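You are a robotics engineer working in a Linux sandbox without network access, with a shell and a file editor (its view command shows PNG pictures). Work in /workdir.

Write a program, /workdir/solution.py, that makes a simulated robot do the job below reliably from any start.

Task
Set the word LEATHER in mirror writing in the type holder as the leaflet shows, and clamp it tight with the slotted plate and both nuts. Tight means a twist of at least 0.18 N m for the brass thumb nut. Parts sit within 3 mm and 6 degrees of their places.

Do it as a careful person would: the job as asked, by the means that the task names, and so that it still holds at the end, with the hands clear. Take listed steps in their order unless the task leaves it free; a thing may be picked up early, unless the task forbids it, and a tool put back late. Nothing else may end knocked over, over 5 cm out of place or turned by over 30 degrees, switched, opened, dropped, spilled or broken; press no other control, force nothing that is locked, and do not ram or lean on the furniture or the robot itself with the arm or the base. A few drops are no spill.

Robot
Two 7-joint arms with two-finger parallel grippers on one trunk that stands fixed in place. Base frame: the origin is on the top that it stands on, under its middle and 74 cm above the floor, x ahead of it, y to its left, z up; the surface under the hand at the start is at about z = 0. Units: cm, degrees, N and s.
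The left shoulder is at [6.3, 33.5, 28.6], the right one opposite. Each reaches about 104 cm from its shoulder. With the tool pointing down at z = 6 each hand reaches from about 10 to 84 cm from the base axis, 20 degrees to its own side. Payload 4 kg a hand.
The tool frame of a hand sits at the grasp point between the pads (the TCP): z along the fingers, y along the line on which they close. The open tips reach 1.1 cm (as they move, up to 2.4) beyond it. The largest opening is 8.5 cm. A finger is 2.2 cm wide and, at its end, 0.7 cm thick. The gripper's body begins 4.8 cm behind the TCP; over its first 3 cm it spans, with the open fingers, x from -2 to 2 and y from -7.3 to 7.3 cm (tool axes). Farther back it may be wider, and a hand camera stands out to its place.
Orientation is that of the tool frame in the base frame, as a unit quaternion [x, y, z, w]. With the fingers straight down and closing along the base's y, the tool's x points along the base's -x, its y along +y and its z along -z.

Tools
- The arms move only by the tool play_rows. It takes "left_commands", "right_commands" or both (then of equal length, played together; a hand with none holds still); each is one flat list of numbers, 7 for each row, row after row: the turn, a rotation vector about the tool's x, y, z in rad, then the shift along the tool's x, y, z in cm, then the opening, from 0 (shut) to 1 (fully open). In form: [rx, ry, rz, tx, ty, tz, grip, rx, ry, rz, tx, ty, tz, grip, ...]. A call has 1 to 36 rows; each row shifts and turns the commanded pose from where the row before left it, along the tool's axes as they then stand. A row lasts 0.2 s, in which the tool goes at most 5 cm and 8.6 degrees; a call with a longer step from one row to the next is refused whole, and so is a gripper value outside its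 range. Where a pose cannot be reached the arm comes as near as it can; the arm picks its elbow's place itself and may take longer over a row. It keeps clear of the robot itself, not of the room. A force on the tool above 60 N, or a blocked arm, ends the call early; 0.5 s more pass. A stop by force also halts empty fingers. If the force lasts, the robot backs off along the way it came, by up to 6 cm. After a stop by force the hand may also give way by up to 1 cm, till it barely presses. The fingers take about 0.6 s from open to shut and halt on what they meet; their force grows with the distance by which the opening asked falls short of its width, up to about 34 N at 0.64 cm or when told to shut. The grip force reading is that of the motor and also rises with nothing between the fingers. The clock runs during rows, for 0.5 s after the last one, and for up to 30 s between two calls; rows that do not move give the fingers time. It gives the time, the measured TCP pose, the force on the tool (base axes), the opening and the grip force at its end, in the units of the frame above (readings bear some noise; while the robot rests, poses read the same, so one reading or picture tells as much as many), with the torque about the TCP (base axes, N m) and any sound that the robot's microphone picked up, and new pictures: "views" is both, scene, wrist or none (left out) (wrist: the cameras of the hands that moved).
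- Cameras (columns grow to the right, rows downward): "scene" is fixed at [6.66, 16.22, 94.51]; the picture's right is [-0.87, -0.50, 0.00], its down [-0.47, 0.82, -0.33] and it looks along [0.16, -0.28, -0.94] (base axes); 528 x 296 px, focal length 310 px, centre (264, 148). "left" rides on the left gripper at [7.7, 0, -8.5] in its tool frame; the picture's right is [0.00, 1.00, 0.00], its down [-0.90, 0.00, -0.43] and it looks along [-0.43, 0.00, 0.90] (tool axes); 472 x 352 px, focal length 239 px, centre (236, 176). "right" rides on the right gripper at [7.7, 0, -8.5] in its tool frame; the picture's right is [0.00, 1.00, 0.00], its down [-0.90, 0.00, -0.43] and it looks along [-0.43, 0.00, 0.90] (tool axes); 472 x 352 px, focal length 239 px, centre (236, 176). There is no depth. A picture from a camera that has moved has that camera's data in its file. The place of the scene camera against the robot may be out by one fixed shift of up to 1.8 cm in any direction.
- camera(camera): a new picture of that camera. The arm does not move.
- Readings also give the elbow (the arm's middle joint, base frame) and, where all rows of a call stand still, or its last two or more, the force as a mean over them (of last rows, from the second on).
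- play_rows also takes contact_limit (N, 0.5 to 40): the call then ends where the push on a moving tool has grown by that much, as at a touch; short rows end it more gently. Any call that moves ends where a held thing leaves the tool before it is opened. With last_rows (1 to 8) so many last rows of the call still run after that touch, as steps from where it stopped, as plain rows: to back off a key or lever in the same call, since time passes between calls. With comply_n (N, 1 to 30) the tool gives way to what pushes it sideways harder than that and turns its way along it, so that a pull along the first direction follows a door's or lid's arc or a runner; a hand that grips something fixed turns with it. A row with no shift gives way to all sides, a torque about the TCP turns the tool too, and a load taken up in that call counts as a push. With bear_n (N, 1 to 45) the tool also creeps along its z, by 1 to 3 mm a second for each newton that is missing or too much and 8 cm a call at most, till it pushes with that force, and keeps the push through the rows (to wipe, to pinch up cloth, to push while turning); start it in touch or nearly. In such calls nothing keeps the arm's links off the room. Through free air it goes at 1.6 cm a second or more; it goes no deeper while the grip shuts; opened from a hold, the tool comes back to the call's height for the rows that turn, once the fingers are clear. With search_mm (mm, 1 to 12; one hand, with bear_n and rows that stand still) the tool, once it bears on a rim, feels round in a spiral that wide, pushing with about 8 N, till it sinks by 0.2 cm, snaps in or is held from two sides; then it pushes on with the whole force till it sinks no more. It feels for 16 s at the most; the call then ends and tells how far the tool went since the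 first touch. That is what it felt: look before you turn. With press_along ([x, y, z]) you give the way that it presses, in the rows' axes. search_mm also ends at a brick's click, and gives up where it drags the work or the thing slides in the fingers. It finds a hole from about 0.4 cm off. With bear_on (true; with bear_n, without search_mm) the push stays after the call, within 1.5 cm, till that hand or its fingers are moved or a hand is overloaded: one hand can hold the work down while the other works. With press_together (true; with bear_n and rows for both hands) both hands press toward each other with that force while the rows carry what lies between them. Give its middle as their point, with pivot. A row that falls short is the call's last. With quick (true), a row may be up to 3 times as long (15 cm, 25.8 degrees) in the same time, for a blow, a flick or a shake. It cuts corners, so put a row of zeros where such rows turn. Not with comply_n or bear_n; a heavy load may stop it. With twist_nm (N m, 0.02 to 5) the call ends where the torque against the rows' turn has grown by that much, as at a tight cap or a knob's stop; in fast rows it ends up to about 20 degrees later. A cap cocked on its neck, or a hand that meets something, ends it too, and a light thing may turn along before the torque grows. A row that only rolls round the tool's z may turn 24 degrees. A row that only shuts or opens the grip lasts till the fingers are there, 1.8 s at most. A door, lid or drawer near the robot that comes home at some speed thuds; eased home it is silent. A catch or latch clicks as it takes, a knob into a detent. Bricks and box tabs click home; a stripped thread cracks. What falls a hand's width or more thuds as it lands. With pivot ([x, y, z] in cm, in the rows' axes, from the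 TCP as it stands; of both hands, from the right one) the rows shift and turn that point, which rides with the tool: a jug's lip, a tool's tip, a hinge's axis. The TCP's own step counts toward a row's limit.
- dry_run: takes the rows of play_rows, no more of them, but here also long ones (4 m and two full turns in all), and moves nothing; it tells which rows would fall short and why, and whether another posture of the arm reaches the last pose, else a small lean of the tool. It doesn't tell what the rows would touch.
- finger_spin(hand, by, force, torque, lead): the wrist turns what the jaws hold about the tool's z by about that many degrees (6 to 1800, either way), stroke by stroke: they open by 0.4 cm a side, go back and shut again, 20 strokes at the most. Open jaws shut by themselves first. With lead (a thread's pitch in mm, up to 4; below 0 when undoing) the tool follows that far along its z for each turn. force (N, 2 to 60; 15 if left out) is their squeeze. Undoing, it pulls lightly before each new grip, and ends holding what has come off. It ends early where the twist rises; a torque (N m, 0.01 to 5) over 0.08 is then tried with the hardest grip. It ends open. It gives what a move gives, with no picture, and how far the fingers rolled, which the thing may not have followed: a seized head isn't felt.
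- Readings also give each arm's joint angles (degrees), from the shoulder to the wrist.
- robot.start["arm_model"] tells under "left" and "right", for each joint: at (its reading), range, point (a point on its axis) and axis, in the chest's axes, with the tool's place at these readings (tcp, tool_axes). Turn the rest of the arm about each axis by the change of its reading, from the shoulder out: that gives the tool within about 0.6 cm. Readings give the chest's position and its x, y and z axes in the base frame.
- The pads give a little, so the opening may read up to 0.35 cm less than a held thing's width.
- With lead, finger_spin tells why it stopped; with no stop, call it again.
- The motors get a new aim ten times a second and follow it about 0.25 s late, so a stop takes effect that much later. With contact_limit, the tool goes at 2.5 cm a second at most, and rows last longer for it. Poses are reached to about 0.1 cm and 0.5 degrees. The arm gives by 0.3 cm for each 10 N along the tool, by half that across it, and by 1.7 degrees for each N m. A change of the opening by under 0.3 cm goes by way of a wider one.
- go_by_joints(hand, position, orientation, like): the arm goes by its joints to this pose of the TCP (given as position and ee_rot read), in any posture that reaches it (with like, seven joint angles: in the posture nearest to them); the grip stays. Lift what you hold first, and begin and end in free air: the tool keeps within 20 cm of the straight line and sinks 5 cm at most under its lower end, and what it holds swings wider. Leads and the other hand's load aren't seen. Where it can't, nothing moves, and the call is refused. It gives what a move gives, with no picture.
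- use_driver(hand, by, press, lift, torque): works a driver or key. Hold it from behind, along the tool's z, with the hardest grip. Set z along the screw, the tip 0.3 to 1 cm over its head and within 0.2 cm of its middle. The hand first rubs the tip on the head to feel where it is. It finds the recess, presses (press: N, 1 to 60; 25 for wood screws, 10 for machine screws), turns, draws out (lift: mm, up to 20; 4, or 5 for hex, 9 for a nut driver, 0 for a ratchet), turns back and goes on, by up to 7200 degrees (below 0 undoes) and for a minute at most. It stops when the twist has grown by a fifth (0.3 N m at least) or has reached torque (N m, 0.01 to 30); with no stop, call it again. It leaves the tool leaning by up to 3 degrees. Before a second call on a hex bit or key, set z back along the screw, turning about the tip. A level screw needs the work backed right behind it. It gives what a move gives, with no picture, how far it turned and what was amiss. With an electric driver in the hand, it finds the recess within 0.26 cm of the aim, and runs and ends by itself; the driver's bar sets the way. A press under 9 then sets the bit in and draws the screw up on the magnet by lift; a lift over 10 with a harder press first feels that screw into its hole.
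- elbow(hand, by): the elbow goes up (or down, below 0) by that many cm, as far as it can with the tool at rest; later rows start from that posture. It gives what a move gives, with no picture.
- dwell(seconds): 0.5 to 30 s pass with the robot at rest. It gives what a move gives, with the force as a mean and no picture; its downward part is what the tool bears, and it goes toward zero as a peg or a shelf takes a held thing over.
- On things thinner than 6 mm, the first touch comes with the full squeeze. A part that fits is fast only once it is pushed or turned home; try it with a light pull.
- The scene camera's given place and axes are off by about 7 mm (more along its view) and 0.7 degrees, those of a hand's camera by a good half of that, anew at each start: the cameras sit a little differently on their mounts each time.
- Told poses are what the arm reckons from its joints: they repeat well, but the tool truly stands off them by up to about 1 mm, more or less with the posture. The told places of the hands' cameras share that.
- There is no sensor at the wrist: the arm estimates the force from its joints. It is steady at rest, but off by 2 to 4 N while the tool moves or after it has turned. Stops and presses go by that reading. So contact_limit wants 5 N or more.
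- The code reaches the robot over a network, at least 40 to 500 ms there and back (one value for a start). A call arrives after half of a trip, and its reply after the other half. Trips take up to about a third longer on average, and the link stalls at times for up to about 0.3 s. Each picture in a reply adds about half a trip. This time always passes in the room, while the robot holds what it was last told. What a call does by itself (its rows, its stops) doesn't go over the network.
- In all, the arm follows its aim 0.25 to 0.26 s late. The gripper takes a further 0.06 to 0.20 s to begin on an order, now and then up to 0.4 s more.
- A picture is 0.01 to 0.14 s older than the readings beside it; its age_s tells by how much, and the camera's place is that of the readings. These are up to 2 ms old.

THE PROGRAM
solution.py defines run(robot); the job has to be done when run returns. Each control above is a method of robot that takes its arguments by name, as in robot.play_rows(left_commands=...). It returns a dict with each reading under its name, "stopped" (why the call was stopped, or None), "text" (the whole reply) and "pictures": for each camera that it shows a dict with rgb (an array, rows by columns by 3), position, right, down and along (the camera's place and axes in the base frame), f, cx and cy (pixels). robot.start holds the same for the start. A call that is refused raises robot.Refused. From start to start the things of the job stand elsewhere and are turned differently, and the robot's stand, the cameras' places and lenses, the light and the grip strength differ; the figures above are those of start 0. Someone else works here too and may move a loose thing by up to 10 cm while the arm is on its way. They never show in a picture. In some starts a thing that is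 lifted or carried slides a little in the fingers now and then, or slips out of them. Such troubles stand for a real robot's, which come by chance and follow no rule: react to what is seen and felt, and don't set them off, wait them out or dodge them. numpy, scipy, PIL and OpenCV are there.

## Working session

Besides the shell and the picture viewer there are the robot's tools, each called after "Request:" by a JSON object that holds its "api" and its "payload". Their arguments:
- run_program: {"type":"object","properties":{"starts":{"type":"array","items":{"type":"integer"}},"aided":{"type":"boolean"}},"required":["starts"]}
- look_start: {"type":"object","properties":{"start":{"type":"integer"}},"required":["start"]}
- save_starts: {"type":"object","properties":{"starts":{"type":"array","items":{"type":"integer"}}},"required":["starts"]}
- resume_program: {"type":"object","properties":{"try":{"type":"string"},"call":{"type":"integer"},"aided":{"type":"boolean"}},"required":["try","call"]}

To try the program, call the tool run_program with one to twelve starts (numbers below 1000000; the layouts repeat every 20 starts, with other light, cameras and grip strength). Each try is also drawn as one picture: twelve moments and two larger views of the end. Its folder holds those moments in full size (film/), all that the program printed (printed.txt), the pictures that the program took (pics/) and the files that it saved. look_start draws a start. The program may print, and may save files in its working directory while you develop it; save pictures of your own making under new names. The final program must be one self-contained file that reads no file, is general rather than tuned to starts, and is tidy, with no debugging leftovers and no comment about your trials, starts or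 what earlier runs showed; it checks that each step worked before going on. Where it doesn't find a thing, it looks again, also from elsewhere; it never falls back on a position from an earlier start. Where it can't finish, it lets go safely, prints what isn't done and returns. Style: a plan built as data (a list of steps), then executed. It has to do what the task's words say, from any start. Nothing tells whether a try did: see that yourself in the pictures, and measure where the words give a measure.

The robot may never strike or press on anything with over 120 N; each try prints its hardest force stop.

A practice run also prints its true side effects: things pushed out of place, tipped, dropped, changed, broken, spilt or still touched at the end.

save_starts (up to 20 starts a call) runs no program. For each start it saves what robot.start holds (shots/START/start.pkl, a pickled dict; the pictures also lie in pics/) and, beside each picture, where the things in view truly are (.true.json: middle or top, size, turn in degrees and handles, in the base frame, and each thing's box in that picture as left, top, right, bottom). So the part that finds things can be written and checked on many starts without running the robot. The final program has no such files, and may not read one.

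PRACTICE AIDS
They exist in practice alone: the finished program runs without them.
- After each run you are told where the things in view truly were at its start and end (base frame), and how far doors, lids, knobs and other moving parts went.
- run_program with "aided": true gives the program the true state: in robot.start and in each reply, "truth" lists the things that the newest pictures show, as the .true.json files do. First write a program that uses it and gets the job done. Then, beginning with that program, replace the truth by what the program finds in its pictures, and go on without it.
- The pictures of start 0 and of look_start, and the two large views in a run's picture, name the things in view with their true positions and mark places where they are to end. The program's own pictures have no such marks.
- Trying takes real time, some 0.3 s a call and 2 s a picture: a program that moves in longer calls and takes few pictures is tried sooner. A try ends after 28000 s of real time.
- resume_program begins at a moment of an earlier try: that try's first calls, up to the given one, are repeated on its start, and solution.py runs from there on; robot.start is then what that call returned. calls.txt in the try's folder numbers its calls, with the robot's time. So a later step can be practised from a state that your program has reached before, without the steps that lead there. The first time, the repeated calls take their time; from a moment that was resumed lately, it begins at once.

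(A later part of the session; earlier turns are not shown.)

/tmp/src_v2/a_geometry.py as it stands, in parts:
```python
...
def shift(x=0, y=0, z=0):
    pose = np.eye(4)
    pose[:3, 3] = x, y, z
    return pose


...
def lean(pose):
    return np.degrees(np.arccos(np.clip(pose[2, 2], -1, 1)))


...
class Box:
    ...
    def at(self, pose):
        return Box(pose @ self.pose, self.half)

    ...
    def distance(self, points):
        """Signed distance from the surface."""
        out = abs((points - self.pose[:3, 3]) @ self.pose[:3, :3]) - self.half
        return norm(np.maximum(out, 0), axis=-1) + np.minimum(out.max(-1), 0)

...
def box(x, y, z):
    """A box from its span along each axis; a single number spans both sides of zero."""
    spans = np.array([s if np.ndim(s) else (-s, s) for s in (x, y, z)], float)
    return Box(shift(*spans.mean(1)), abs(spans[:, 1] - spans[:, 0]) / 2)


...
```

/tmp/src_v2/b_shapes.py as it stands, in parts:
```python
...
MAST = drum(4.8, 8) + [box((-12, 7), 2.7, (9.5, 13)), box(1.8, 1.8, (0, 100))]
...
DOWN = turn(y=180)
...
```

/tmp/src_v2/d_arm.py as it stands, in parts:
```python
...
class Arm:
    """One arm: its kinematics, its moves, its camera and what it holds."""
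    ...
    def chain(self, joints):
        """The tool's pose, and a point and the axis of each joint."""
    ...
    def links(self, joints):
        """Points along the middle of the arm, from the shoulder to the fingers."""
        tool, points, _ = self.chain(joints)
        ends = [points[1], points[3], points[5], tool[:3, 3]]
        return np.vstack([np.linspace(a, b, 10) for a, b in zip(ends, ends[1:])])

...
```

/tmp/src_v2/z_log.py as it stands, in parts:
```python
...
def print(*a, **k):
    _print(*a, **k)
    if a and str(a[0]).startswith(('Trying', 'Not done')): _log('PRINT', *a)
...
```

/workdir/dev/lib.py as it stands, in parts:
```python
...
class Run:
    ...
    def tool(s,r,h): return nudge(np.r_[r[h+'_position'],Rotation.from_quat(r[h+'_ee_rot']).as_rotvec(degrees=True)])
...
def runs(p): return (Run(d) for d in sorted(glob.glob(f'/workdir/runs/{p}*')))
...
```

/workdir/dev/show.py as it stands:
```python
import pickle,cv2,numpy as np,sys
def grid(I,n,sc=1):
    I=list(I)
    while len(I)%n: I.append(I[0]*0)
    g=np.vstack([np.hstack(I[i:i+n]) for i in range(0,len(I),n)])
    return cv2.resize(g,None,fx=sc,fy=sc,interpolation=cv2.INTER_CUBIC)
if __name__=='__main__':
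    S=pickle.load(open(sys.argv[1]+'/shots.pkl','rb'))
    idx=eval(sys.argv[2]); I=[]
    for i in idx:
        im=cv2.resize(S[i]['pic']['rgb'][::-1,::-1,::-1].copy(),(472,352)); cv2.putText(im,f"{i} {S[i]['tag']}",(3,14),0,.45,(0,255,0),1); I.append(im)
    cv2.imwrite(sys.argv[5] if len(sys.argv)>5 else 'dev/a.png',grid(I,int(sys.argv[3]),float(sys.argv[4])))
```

```bash
cd /workdir; grep -c REFUSED runs/015*/log.txt; cd dev; cat > t19.py <<'E'
from lib import *
for r in runs('015'):
    last=r.start
    for i,(n,k,rep) in enumerate(r.calls):
        if isinstance(rep,str):
            h=k['hand']; print(r.name,i,h,'from',np.round(last[h+'_position']),np.round(last[h+'_joint angles']),'to',np.round(k['position']),np.round(k['like']),rep[-60:] if 'found no way' not in rep else '')
            prev=True
        else:
            if n=='go_by_joints' and i>0 and any(isinstance(c[2],str) for c in r.calls[max(0,i-2):i]):
                h=k['hand']; print(r.name,i,h,'OK  ',np.round(last[h+'_position']),np.round(last[h+'_joint angles']),'to',np.round(k['position']),np.round(k['like']),rep['stopped'])
            last=rep
E
python t19.py | cut -c1-220
```

```text
runs/015_start122/log.txt:0
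runs/015_start123/log.txt:0
runs/015_start124/log.txt:4
runs/015_start126/log.txt:0
runs/015_start127/log.txt:0
runs/015_start128/log.txt:0
runs/015_start129/log.txt:10
runs/015_start131/log.txt:5
runs/015_start132/log.txt:0
runs/015_start133/log.txt:0
runs/015_start137/log.txt:6
runs/015_start138/log.txt:0
124 49 left from [30. -1. 13.] [ 53.  21.   1. 120.  -7.  26. -33.] to [ 33. -16.   9.] [  55.   49.  -25.  130.  142.   61. -159.] 
124 50 left from [30. -1. 13.] [ 53.  21.   1. 120.  -7.  26. -33.] to [ 33. -16.  12.] [  55.   44.  -25.  130.  139.   57. -157.] 
124 52 left from [30. -1. 17.] [ 54.  16.   2. 117.  -6.  34. -34.] to [ 33. -16.  16.] [  55.   37.  -25.  129.  134.   50. -152.] 
124 54 left OK   [30. -1. 24.] [ 54.  10.   2. 110.  -4.  47. -36.] to [ 33. -16.  23.] [  73.   22.    0.  126.  128.   30. -150.] None
124 55 left from [ 33. -16.  23.] [  69.   23.   -5.  126.  127.   32. -148.] to [ 40. -22.  12.] [ 66.  44.   0. 115. -31. -36.  13.] 
124 56 left OK   [ 33. -16.  23.] [  69.   23.   -5.  126.  127.   32. -148.] to [ 40. -22.  16.] [  66.   38.    0.  114.  144.   31. -161.] None
129 148 left from [19.  6. 10.] [ 46.  43. -28. 101.  16.  71. 163.] to [22. -8. 10.] [  84.   42.    0.   95.   27.   61. -137.] 
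129 150 left from [19.  6. 12.] [ 46.  41. -29. 100.  14.  74. 164.] to [22. -8. 12.] [  84.   39.    0.   94.   26.   64. -135.] 
129 152 left from [19.  6. 16.] [ 44.  37. -30.  98.  13.  80. 164.] to [22. -8. 16.] [  84.   36.    0.   91.   25.   69. -133.] 
129 154 left from [20.  6. 23.] [ 44.  31. -31.  93.  10.  91. 167.] to [22. -8. 23.] [  84.   31.    0.   86.   24.   79. -128.] 
129 156 left from [20.  6. 33.] [ 42.  26. -33.  81.   8. 107. 168.] to [22. -8. 33.] [  84.   26.    0.   74.   23.   94. -121.] 
129 157 left from [20.  6. 33.] [ 42.  26. -33.  81.   8. 107. 168.] to [ 31. -14.   7.] [  76.   52.    0.   78.   28.   64. -127.] 
129 158 left from [20.  6. 33.] [ 42.  26. -33.  81.   8. 107. 168.] to [ 31. -14.   9.] [  76.   50.    0.   78.   28.   65. -126.] 
129 159 left from [20.  6. 33.] [ 42.  26. -33.  81.   8. 107. 168.] to [ 31. -14.  10.] [  76.   49.    0.   77.   27.   67. -126.] 
129 160 left from [20.  6. 33.] [ 42.  26. -33.  81.   8. 107. 168.] to [ 31. -14.  12.] [  76.   47.    0.   76.   27.   69. -124.] 
129 161 left from [20.  6. 33.] [ 42.  26. -33.  81.   8. 107. 168.] to [ 31. -14.  16.] [  76.   44.    0.   74.   26.   74. -122.] 
129 162 left OK   [20.  6. 33.] [ 42.  26. -33.  81.   8. 107. 168.] to [ 31. -14.  23.] [  76.   40.    0.   68.   25.   83. -117.] None
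131 78 left from [36. 24.  8.] [-12.  32.   1. 127. -47.  44. -36.] to [34. 21.  8.] [-43.  50. -25. 131. -51.  40. 164.] 
131 80 left from [36. 24.  9.] [-12.  31.   1. 127. -46.  45. -38.] to [34. 21.  9.] [-43.  48. -25. 131. -51.  41. 163.] 
131 82 left from [36. 24. 12.] [-11.  27.   2. 126. -43.  49. -42.] to [34. 21. 12.] [-43.  44. -25. 131. -49.  45. 159.] 
131 84 left from [36. 24. 16.] [-10.  21.   4. 123. -39.  56. -49.] to [34. 21. 16.] [-24.  33.   0. 131. -56.  63. 164.] 
131 86 left from [36. 24. 23.] [ -8.  13.   5. 118. -34.  67. -58.] to [34. 21. 23.] [-24.  22.   0. 128. -51.  72. 151.] 
131 88 left OK   [36. 24. 33.] [ -8.   6.   5. 106. -30.  83. -69.] to [34. 21. 33.] [-24.   9.   0. 119. -47.  86. 135.] None
137 429 right from [ 35. -19.  16.] [ 54.  25.  -3. 121.  40.  60.  45.] to [ 27. -14.  16.] [-29.  34. -25. 135. -49.  51. 157.] 
137 431 right OK   [ 35. -19.  23.] [ 53.  17.  -5. 115.  36.  71.  53.] to [ 27. -14.  23.] [-10.  19.   0. 132. -50.  72. 153.] None
137 433 right from [ 27. -14.  16.] [ -7.  32.   4. 136. -56.  63. 170.] to [25. -8. 10.] [ 56.  21.   0. 128.   5.  30.  27.] 
137 434 right from [ 27. -14.  16.] [ -7.  32.   4. 136. -56.  63. 170.] to [25. -8. 11.] [ 56.  19.   0. 128.   5.  32.  27.] 
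137 435 right from [ 27. -14.  16.] [ -7.  32.   4. 136. -56.  63. 170.] to [25. -8. 13.] [ 56.  16.   0. 126.   4.  37.  28.] 
137 437 right from [ 27. -14.  16.] [ -6.  31.   4. 136. -56.  64. 168.] to [25. -8. 17.] [ 56.  11.   0. 122.   3.  46.  29.] 
137 439 right OK   [ 27. -14.  23.] [ -6.  18.   4. 132. -50.  73. 154.] to [25. -8. 24.] [ 56.   5.   0. 114.   3.  60.  30.] None
137 442 right from [22.  1. 41.] [ 54. -10.  -0. 104. -14.  61.  34.] to [28.  6. 33.] [ 29.  -7. -25. 134.  75. -10. -71.] 
137 444 right OK   [22.  1. 44.] [ 53. -10.  -1.  98. -14.  67.  32.] to [28.  6. 43.] [ 57. -15.   0. 120. -15.  20.  17.] stopped (right hand): the arm was blocked (upper arm on something outside); the commanded pose i
```

```bash
cd /workdir/dev; cat fake.py
```

```text
"""Kinematic stand-in for the robot, to shake out logic errors."""
import os; os.environ['OMP_NUM_THREADS']=os.environ['OPENBLAS_NUM_THREADS']='1'
import lib
from lib import *
cv2.setNumThreads(1)
exec(compile(open('/workdir/src/z_log.py').read(),'/workdir/src/z_log.py','exec'),lib.__dict__)
def world(st):
    T=start_truth(st)
    for f in glob.glob(f'/workdir/runs/007_start{20+st%20}/shots.pkl'):
        for s in pickle.load(open(f,'rb')): T+=[t for t in s['truth'] if all(apart(t['centre'],u['centre'])>1 for u in T)]
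    parts=[];W={'leaflet':dict(centre=[61,4],yaw=-90)}
    for t in T:
        k=kind_of(t); c=np.array(t['centre'],float); W[k]=t
        if k in FONT or k in('nut','plate'):
            if k=='plate': c[2]=1.65
            if k=='nut': c[2]=.55
            parts.append(Part(k,flat(*c,t['yaw'])@turn(y=t['tilt'])@shift(z=-{'nut':.55,'plate':.25}.get(k,1.4))))
    bx,by=W['type board']['centre'][:2]
    H=flat(round((bx-11.5)/5)*5,round((by+.5)/5)*5-.5,0,-90); B=BOARD.at(flat(bx,by,0,W['type board']['yaw']))
    L=box(21.3,(0,30),(-.3,0)).at(flat(*W['leaflet']['centre'][:2],0,W['leaflet']['yaw'])@shift(y=-9)@turn(x=60))
    R=[b.at(flat(*W['plate']['centre'][:2],0,W['plate']['yaw'])) for b in PLATE_REST]
    return parts,H,B,L,R
class Fake:
    class Refused(Exception): pass
    def __init__(s,st,events=()):
        s.start=pickle.load(open(f'/workdir/shots/{st%20}/start.pkl','rb')); s.parts,s.H,s.B,s.L,s.R=world(st); s.rng=np.random.default_rng(st); s.t=0; s.events=list(events); s.grabs=0
        s.k={h:Arm(s,h) for h in('left','right')}; s.pose={h:a.measured() for h,a in s.k.items()}; s.q={h:a.joints for h,a in s.k.items()}; s.w={h:8.5 for h in s.k}; s.held={h:None for h in s.k}
        s.mount={h:nudge(s.rng.normal(0,.25,6)) for h in s.k}; s.turned={}
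        s.tex=cv2.resize((s.rng.random((40,56))>.3).astype(np.float32),(430,300),interpolation=cv2.INTER_CUBIC)
    def fixed(s): return [b.at(s.H) for b in HOLDER+[RED_BAR]]+[s.B,s.L]+s.R+MAST
    def render(s,h):
        told=s.pose[h]@CAMERA; C=told@s.mount[h]; eye=C[:3,3]; u,v=np.meshgrid(np.arange(472)-235.5,np.arange(352)-175.5); D=np.dstack([u/239,v/239,u*0+1])@C[:3,:3].T
        depth=np.where(D[...,2]<0,-eye[2]/np.minimum(D[...,2],-1e-6),1e6); im=np.zeros(D.shape)+(185,178,155)
        steel,wood,brass=(105,108,115),(165,115,65),(190,140,35)
        hb=[box(10.5,2.4,(0,1.6)),HOLDER[1]]+[b for k in(-1,1) for b in(box((5.14*k,10.5*k),2.4,(0,2.23)),box(10.5,(1.24*k,2.4*k),(0,2.23)))]+[Box(b.pose,b.half*(.6,.6,1)) for b in STUDS]
        items=[(b.at(s.H),steel,None) for b in hb]+[(RED_BAR.at(s.H),(160,55,55),None),(s.B,wood,None),(s.L,(220,220,215),'leaf')]+[(b,wood,None) for b in s.R]+[(b,(50,50,55),None) for b in MAST[:-1]+[b.at(s.pose[h]) for b in finger_boxes(s.w[h])]]
        items+=[(b,(190,195,205) if p.kind=='plate' else brass,p) for p in s.parts for b in p.boxes()]
        for b,col,p in items:
            loc=put(inv(C),b.corners())
            if loc[:,2].max()<.5: continue
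            if loc[:,2].min()<.5: x0,y0,x1,y1=0,0,472,352
            else: px=loc[:,:2]/loc[:,2:]*239+(236,176); x0,y0=np.clip(px.min(0)-1,0,999).astype(int); x1,y1=np.clip(px.max(0)+2,0,999).astype(int)
            d=D[y0:y1,x0:x1]
            if not d.size: continue
            t=b.entry(eye,eye+d); m=(t<depth[y0:y1,x0:x1])&(t>0); P=eye+d[m]*t[m][:,None]; l=put(inv(b.pose),P); ax=(abs(l)-b.half).argmax(1); c=np.outer(.7+.3*abs(b.pose[2,ax])+.08*abs(b.pose[0,ax]),col)
            if p=='leaf': c*=.3+.7*s.tex[np.clip((l[:,1]+15)*10,0,299).astype(int),np.clip((l[:,0]+21.3)*10,0,429).astype(int)][:,None]
            elif p:
                l=put(inv(p.pose),P)
                if p.kind=='plate':
                    ok=~(((abs(l[:,:2])<SLOT).all(1))|(np.hypot(abs(l[:,0])-8.6,l[:,1])<.37)); c=c[ok]; m[m]=ok
                elif p.kind=='nut': c[norm(l[:,:2],axis=1)<.315]=(40,30,10)
                else: top=l[:,2]>2.699; c[top]=(40,38,35)+ink(p.kind,l[top],.03)[:,None]*(175,150,85)
            im[y0:y1,x0:x1][m]=c; depth[y0:y1,x0:x1][m]=t[m]
        im=np.clip(cv2.GaussianBlur(im,(0,0),.6)+s.rng.normal(0,1.2,im.shape),0,255).astype(np.uint8)
        return dict(rgb=im,position=told[:3,3],right=told[:3,0],down=told[:3,1],along=told[:3,2],f=239.,cx=236,cy=176)
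    def reply(s,stopped=None,view=None,**k):
        r=dict(stopped=stopped,text=str(stopped),time=round(s.t),pictures={view:s.render(view)} if view else {},**k)
        for h in s.k: r.update({h+'_position':s.pose[h][:3,3],h+'_ee_rot':Rotation.from_matrix(s.pose[h][:3,:3]).as_quat(),h+'_grip_width':s.w[h],h+'_joint angles':s.q[h],h+'_force':np.zeros(3)})
        return r
    def put(s,h,pose):
        s.pose[h]=pose
        if s.held[h]: s.held[h][0].pose=pose@s.held[h][1]
    def scatter(s,p,att):
        while True:
            q=Part(p.kind,turn(z=s.rng.uniform(0,360))@att); q.pose=shift(*p.middle[:2]+s.rng.uniform(-7,7,2),-q.corners()[:,2].min())@q.pose
            if clearance(surface(q.boxes(),.5),s.fixed()+[b for o in s.parts if o is not p for b in o.boxes()])>.1: p.pose=q.pose; lib._log('EVENT',p); return
    def go_by_joints(s,hand,position,orientation,like):
        h=hand; s.t+=1+abs(np.array(like)-s.q[h]).max()/20; s.q[h]=np.array(like); s.put(h,nudge(np.r_[position,Rotation.from_quat(orientation).as_rotvec(degrees=True)]))
        if s.held[h] and ('drop',s.grabs) in s.events:
            p=s.held[h][0]; s.held[h]=None; s.w[h]=0; s.scatter(p,[turn(y=90),turn(x=98),turn(y=180),turn()][s.rng.integers(3) if p.kind in FONT else 3 if p.kind=='plate' else 0]); return s.reply('the held thing left the tool')
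        if ('move',s.grabs) in s.events and not s.held[h]:
            for p in s.parts:
                if apart(p.middle,position)<2 and p.pose[2,3]<1: s.scatter(p,turn()); s.events.remove(('move',s.grabs)); break
        return s.reply()
    def play_rows(s,left_commands=None,right_commands=None,views=None,**k):
        h='left' if left_commands else 'right'; rows=np.reshape(left_commands or right_commands,(-1,7))
        if len(rows)>36 or norm(rows[:,:3],axis=1).max()>.15 or norm(rows[:,3:6],axis=1).max()>5 or rows[:,6].max()>1: raise s.Refused('long')
        s.t+=.5
        for row in rows:
            s.t+=.2; old=s.pose[h]; s.put(h,old@nudge(np.r_[row[3:6],np.degrees(row[:3])])); w=row[6]*8.5
            if w>0: s.held[h]=None; s.w[h]=w
            elif not s.held[h] and s.w[h]>0:
                was,s.w[h]=s.w[h],0
                for p in s.parts:
                    l=put(inv(s.pose[h]),surface(p.boxes(),.15)); l=l[(abs(l[:,0])<1.1)&(abs(l[:,1])<was/2)&(l[:,2]<2.4)]
                    if len(l): s.w[h]=np.ptp(l[:,1]); s.held[h]=p,shift(y=-(l[:,1].max()+l[:,1].min())/2)@inv(s.pose[h])@p.pose; s.grabs+=1; s.put(h,s.pose[h]); break
            if norm(row[:6])>1e-6:
                q=s.k[h].solve(s.pose[h],s.q[h]); s.q[h]=s.q[h] if q is None else q
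                pts=put(s.pose[h],hand_points(round(s.w[h],1))); p=s.held[h] and s.held[h][0]
                hit=min(clearance(pts,s.fixed()+[b for o in s.parts if o is not p for b in o.boxes()]),pts[:,2].min())<-.05
                if hit: lib._log('HAND HIT',s.pose[h])
                if p: hit|=p.corners()[:,2].min()<-.05+({'nut':3.37,'plate':2.23}.get(p.kind,1.6) if HOLDER[0].at(s.H).distance(np.r_[p.middle[:2],1])<0 else 0) and s.pose[h][2,3]<old[2,3]
                if hit and 'contact_limit' in k: s.put(h,old); return s.reply('the force on the tool changed')
        return s.reply(view=h if views else None)
    def finger_spin(s,hand,by,**k):
        p=min(s.parts,key=lambda p:apart(p.middle,s.pose[hand][:3,3])); s.held[hand]=None; s.w[hand]=3.7; a=s.turned.get(p,0); d=min(by,2250-a); s.turned[p]=a+d; p.pose[2,3]=3.37-(a+d)/3600; s.t+=d/14
        return s.reply('the twist at the wrist rose to the torque asked for' if d<by else None,**{'fingers rolled':d})
if __name__=='__main__':
    for st in eval(sys.argv[1]):
        f=Fake(st,eval(sys.argv[2]) if len(sys.argv)>2 else ()); lib._LOG.update(file=f'/tmp/fake{st}.txt',calls=[]); open(lib._LOG['file'],'w'); t=time.time()
        print('==',st)
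        try: lib.run(f)
        except Exception: import traceback; traceback.print_exc(limit=-4)
        print('sim',round(f.t),'real',round(time.time()-t),'calls',len(lib._LOG['calls']),'pics',sum(bool(c[2]['pictures']) for c in lib._LOG['calls']),'grabs',f.grabs,'hits',open(lib._LOG['file']).read().count('HAND HIT'),flush=True)
```

```bash
cd /workdir/dev; cat > t19.py <<'E'
from lib import *
class R0:
    def __init__(s,st): s.start=st
rows=[]
for r in runs('015'):
    last=r.start; arms={h:Arm(R0(r.start),h) for h in('left','right')}
    for i,(n,k,rep) in enumerate(r.calls):
        if n=='go_by_joints' and i>1:
            h=k['hand']; a=arms[h]; q0=np.array(last[h+'_joint angles']); q1=np.array(k['like'])
            L=np.array([a.links(q) for q in np.linspace(q0,q1,8)])
            own=box(.01,.01,(0,29)).at(shift(*a.foot[:2])).distance(L[:,15:]).min()
            upper=min(norm(l[19:,None]-l[:10],axis=2).min() for l in L)
            mast=MAST[-1].distance(L).min()
            rows.append((isinstance(rep,str),r.name,i,h,own,upper,mast,abs(q1-q0).max(),norm(q1-q0),0 if isinstance(rep,str) else abs(np.array(rep[h+'_joint angles'])-q1).max()))
        if not isinstance(rep,str): last=rep
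f=lambda x:print(*[round(v,1) if isinstance(v,float) else v for v in x])
for x in rows:
    if x[0]: f(x)
ok=[x for x in rows if not x[0]]; print(len(ok))
for c in(4,5,6):
    print('lowest',c); [f(x) for x in sorted(ok,key=lambda x:x[c])[:5]]
for c in(7,8,9):
    print('highest',c); [f(x) for x in sorted(ok,key=lambda x:-x[c])[:5]]
print(arms['left'].limits.T)
E
python t19.py | cut -c1-220
```

```text
True 124 49 left 32.1 24.2 13.4 149.1 202.1 0
True 124 50 left 32.1 24.2 13.4 146.5 197.7 0
True 124 52 left 32.3 24.4 13.4 140.5 187.7 0
True 124 55 left 33.7 25.4 13.2 161.0 236.7 0
True 129 148 left 30.5 30.8 7.7 300.2 304.3 0
True 129 150 left 30.6 30.9 7.7 298.9 303.3 0
True 129 152 left 30.6 31.1 7.6 297.0 301.8 0
True 129 154 left 30.6 29.7 7.5 294.9 299.9 0
True 129 156 left 30.9 26.7 7.6 289.6 295.3 0
True 129 157 left 30.9 26.7 12.2 295.5 304.1 0
True 129 158 left 30.9 26.7 12.2 294.5 302.7 0
True 129 159 left 30.9 26.7 12.2 293.9 301.9 0
True 129 160 left 30.9 26.7 12.3 292.3 299.9 0
True 129 161 left 30.9 26.7 12.2 289.9 296.8 0
True 131 78 left 28.4 23.7 31.8 200.6 205.4 0
True 131 80 left 28.4 23.7 31.8 201.0 206.0 0
True 131 82 left 28.4 23.7 31.8 201.4 206.6 0
True 131 84 left 28.4 23.8 31.9 212.6 214.4 0
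True 131 86 left 28.4 24.7 31.9 209.5 211.3 0
True 137 429 right 16.8 22.1 21.4 112.0 167.4 0
True 137 433 right 21.5 21.9 21.3 142.7 171.1 0
True 137 434 right 21.8 21.9 21.3 142.3 170.4 0
True 137 435 right 22.3 21.9 21.2 141.6 169.0 0
True 137 437 right 23.2 22.0 21.2 139.7 166.6 0
True 137 442 right 29.6 22.5 19.7 105.2 161.9 0
1779
lowest 4
False 137 431 right 16.6 19.6 21.2 99.5 146.4 0.2
False 133 280 left 20.9 21.2 31.1 25.6 41.5 9.2
False 133 282 left 20.9 21.1 31.2 93.8 115.1 0.7
False 129 320 left 21.1 21.4 30.9 159.1 178.6 2.6
False 129 318 left 21.1 21.6 31.2 72.9 91.5 22.6
lowest 5
False 137 431 right 16.6 19.6 21.2 99.5 146.4 0.2
False 133 282 left 20.9 21.1 31.2 93.8 115.1 0.7
False 133 280 left 20.9 21.2 31.1 25.6 41.5 9.2
False 129 320 left 21.1 21.4 30.9 159.1 178.6 2.6
False 129 318 left 21.1 21.6 31.2 72.9 91.5 22.6
lowest 6
False 133 440 right 32.9 28.8 2.2 163.1 198.3 0.5
False 138 657 right 44.5 31.4 5.8 112.0 159.0 1.5
False 138 436 right 46.2 31.4 5.9 160.6 170.5 1.8
False 138 421 right 46.1 31.4 6.0 44.0 60.0 0.8
False 137 581 right 46.3 31.4 6.0 43.3 58.8 0.9
highest 7
False 138 183 left 30.2 24.8 10.1 325.2 335.6 0.5
False 128 245 right 26.9 22.5 21.9 322.3 323.8 1.2
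False 138 304 right 41.5 30.7 14.3 316.9 324.5 1.7
False 127 222 right 41.9 30.8 14.2 315.8 324.0 1.9
False 127 153 left 44.2 31.4 18.8 313.6 316.6 1.8
highest 8
False 138 183 left 30.2 24.8 10.1 325.2 335.6 0.5
False 138 304 right 41.5 30.7 14.3 316.9 324.5 1.7
False 127 222 right 41.9 30.8 14.2 315.8 324.0 1.9
False 128 245 right 26.9 22.5 21.9 322.3 323.8 1.2
False 138 248 right 56.2 31.4 20.3 310.4 317.7 1.7
highest 9
False 131 191 left 40.2 30.0 21.9 96.9 99.0 41.6
False 137 272 right 34.7 28.1 17.3 168.5 169.8 36.0
False 137 441 right 34.4 26.0 18.9 70.1 91.6 33.5
False 122 255 left 30.1 23.6 15.3 114.0 115.0 31.5
False 137 444 right 36.1 27.3 19.7 46.7 54.3 31.1
[[-175. -126. -175.    2. -175. -117. -175.]
 [ 175.  126.  175.  145.  175.  117.  175.]]
```

```bash
cd /workdir/dev; cat > t19.py <<'E'
from lib import *
class R0:
    def __init__(s,st): s.start=st
for r in runs('015'):
    last=r.start; a=Arm(R0(r.start),'right')
    for i,(n,k,rep) in enumerate(r.calls):
        if isinstance(rep,str): continue
        if (k.get('hand')=='right' or 'right_commands' in k) and (rep['right_elbow'][1]<-35 and abs(rep['right_elbow'][1]-last['right_elbow'][1])>.3 or 'leant' in rep['text'] or 'blocked' in rep['text']):
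            plan=a.chain(np.array(k['like']))[1][3].round(1) if 'like' in k else ''
            print(r.name,'wall',round(r.holder['left'][1,3]-49,1),i,n[:4],np.round(last['right_position']),np.round(rep['right_position']),'lean',round(lean(r.tool(rep,'right')@DOWN)),np.round(rep['right_joint angles']),'el',round(last['right_elbow'][1],1),np.round(rep['right_elbow'],1),plan,'LEANT'*('leant' in rep['text']),'BLK'*('blocked' in rep['text']))
        last=rep
E
python t19.py | cut -c1-220
```

```text
128 wall -44.6 670 go_b [ 44. -23.   7.] [ 36. -25.   7.] lean 0 [ -6.  28. -26. 129.  26.  28. 139.] el -27.6 [ 25.4 -35.8  65.8] [ 25.2 -35.4  65.9]  
128 wall -44.6 674 play [ 36. -25.   3.] [ 36. -25.   7.] lean 0 [ -6.  29. -26. 130.  28.  27. 138.] el -33.8 [ 25.9 -35.8  65.6]   
128 wall -44.6 675 play [ 36. -25.   7.] [ 36. -25.   9.] lean 0 [-10.  26. -30. 128.  24.  32. 141.] el -35.8 [ 23.7 -36.6  66.6]   
128 wall -44.6 676 go_b [ 36. -25.   9.] [ 37. -28.  10.] lean 0 [-12.  24. -27. 126.  19.  34. 152.] el -36.6 [ 22.2 -37.1  67.2] [ 21.2 -37.8  67.5] LEANT BLK
128 wall -44.6 677 go_b [ 37. -28.  10.] [ 37. -27.  10.] lean 0 [-12.  24. -28. 126.  19.  34. 152.] el -37.1 [ 22.3 -37.1  67.2] [ 21.2 -37.8  67.5] LEANT BLK
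128 wall -44.6 678 go_b [ 37. -27.  10.] [ 38. -28.  11.] lean 0 [-12.  23. -26. 126.  17.  34. 156.] el -37.1 [ 21.7 -37.1  67.4] [ 21.2 -37.8  67.5] LEANT BLK
128 wall -44.6 679 go_b [ 38. -28.  11.] [ 38. -28.  11.] lean 0 [-12.  23. -26. 126.  18.  34. 156.] el -37.1 [ 21.8 -37.1  67.4] [ 21.3 -37.8  67.5] LEANT BLK
128 wall -44.6 680 go_b [ 38. -28.  11.] [ 38. -28.  11.] lean 1 [-12.  23. -27. 126.  18.  34. 156.] el -37.1 [ 21.8 -37.1  67.4] [ 21.3 -37.8  67.5] LEANT BLK
133 wall -44.5 376 go_b [28. -9. 10.] [ 28. -19.  10.] lean 0 [ -5.  23. -47. 136.  33.  32. -70.] el -21.9 [ 22.1 -35.1  67.4] [ 22.6 -35.8  67.2]  
137 wall -44.5 431 go_b [ 35. -19.  23.] [ 27. -14.  23.] lean 55 [-10.  19.  -0. 132. -50.  72. 153.] el -23.7 [ 19.2 -35.9  68.4] [ 19.2 -35.9  68.4]  
137 wall -44.5 432 play [ 27. -14.  23.] [ 27. -14.  16.] lean 55 [ -7.  32.   4. 136. -56.  63. 170.] el -35.9 [ 27.8 -36.1  64.4]  LEANT BLK
137 wall -44.5 441 go_b [25. -8. 45.] [22.  1. 41.] lean 29 [ 54. -10.  -0. 104. -14.  61.  34.] el -33.3 [  2.1 -39.2  70. ] [ -3.5 -46.1  67.5] LEANT BLK
137 wall -44.5 443 play [22.  1. 41.] [22.  1. 44.] lean 29 [ 53. -10.  -1.  98. -14.  67.  32.] el -39.2 [  2.  -39.2  70. ]  LEANT 
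137 wall -44.5 444 go_b [22.  1. 44.] [25.  4. 42.] lean 36 [ 53. -10.  -2. 105. -15.  52.  28.] el -39.2 [  1.9 -39.2  70. ] [  0.7 -42.2  69.3] LEANT BLK
137 wall -44.5 445 go_b [25.  4. 42.] [33. 20.  7.] lean 55 [ 51.  50.  -2. 124.  25. -48.  -2.] el -39.2 [26.4 -8.3 55.9] [25.7 -7.9 56. ] LEANT 
138 wall -44.5 348 go_b [26.  2. 19.] [ 33. -25.  11.] lean 2 [-13.  24. -41. 130.  29.  37.  74.] el -20.7 [ 22.1 -37.4  67.2] [ 19.9 -42.7  67.1] LEANT BLK
```

```bash
cd /workdir/dev; cat spins.py; python spins.py 015 | cut -c1-330
```

```text
from lib import *
for r in runs(sys.argv[1]):
    out={}
    for i,(n,k,rep) in enumerate(r.calls):
        if n!='finger_spin': continue
        h=k['hand']; p=np.array(rep[h+'_position'])
        yaw=None
        for n2,k2,r2 in r.calls[i+1:]:
            if n2=='finger_spin' and apart(r2[k2['hand']+'_position'],p)<2: break
            T=[t for t in (r2.get('truth') or []) if 'nut' in t['name'] and apart(t['centre'],p)<1] if isinstance(r2,dict) and r2.get('pictures') else []
            if T: yaw=T[0]['yaw']; break
        st=rep['stopped'] or ''
        out.setdefault(round(p[1]/4),[]).append(f"{rep.get('fingers rolled'):.0f}{'R' if 'rose' in st else 'S'+st[-8:-4] if 'slip' in st else st[:10]}:{yaw if yaw is None else round(yaw)}")
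    g=max(rep.get('left_grasp_force',0) for n,k,rep in r.calls if isinstance(rep,dict))
    for v in out.values(): print(r.name,'grip',g,' '.join(v[:14]))
122 grip 24.5 720:71 900:-110 499S0.27:54 41R:20 54R:2 2R:0
122 grip 24.5 720:-99 900:77 642R:149 2R:147 11R:147
123 grip 31.6 720:53 900:-127 533R:-21 45R:-31 1R:-37
123 grip 31.6 720:-158 900:23 658R:80 1R:75 42R:74 1R:74
124 grip 26.6 720:-37 900:142 550R:-118 213R:-122 48R:-123 213R:-124 213R:-126 44R:-127 2R:-127
124 grip 26.6 720:-68 900:112 668R:164 244R:159 208R:158 2R:157 1R:157
126 grip 38.6 720:-22 900:155 510R:-75 1R:-83
126 grip 38.6 720:-111 900:67 651R:130 12R:125 15R:127
127 grip 37.5 720:-97 900:82 508R:-155 11R:-159
127 grip 37.5 720:70 900:-112 641R:-47 11R:-51 12R:-54
128 grip 39.6 720:141
128 grip 39.6 220the grip s:None
129 grip 21.6 720:-23 900:157 510S0.19:-52 45R:-69 2R:-74
129 grip 21.6 720:173 900:-8 664R:57 107R:56 443R:53 108R:52 107R:52 45R:51 449:49 449:47 252R:46 515:44 252R:43 567:42
131 grip 37.4 720:48 900:-127 560R:-20 45R:-38 2R:-41
131 grip 37.4 720:22 900:-158 658R:-90 22R:-95 44R:-97 38R:-97 38R:-97 0R:-97
132 grip 41.6 720:97 900:-83 566R:9 1R:3
132 grip 41.6 720:35 900:-156 632R:-73 2R:-77 2R:-80
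133 grip 41.7 720:-68 900:112 543R:-147 11R:-167
133 grip 41.7 720:-98 900:83 664R:141 1R:130 1R:126
137 grip 41.5 720:83 900:-98 530R:8 43R:-15 2R:-16
137 grip 41.5 720:-37 900:143 654R:-152 22R:-154 1R:-154
138 grip 27.4 720:-98 900:82 506S0.22:-145 2R:-151
138 grip 27.4 720:-37 900:143 654R:-153 22R:-156 38R:-156 45R:-157 39R:-157 45R:-157 45R:-158 39R:-158 45R:-158 45R:-159 45R:-159 39R:-159
```

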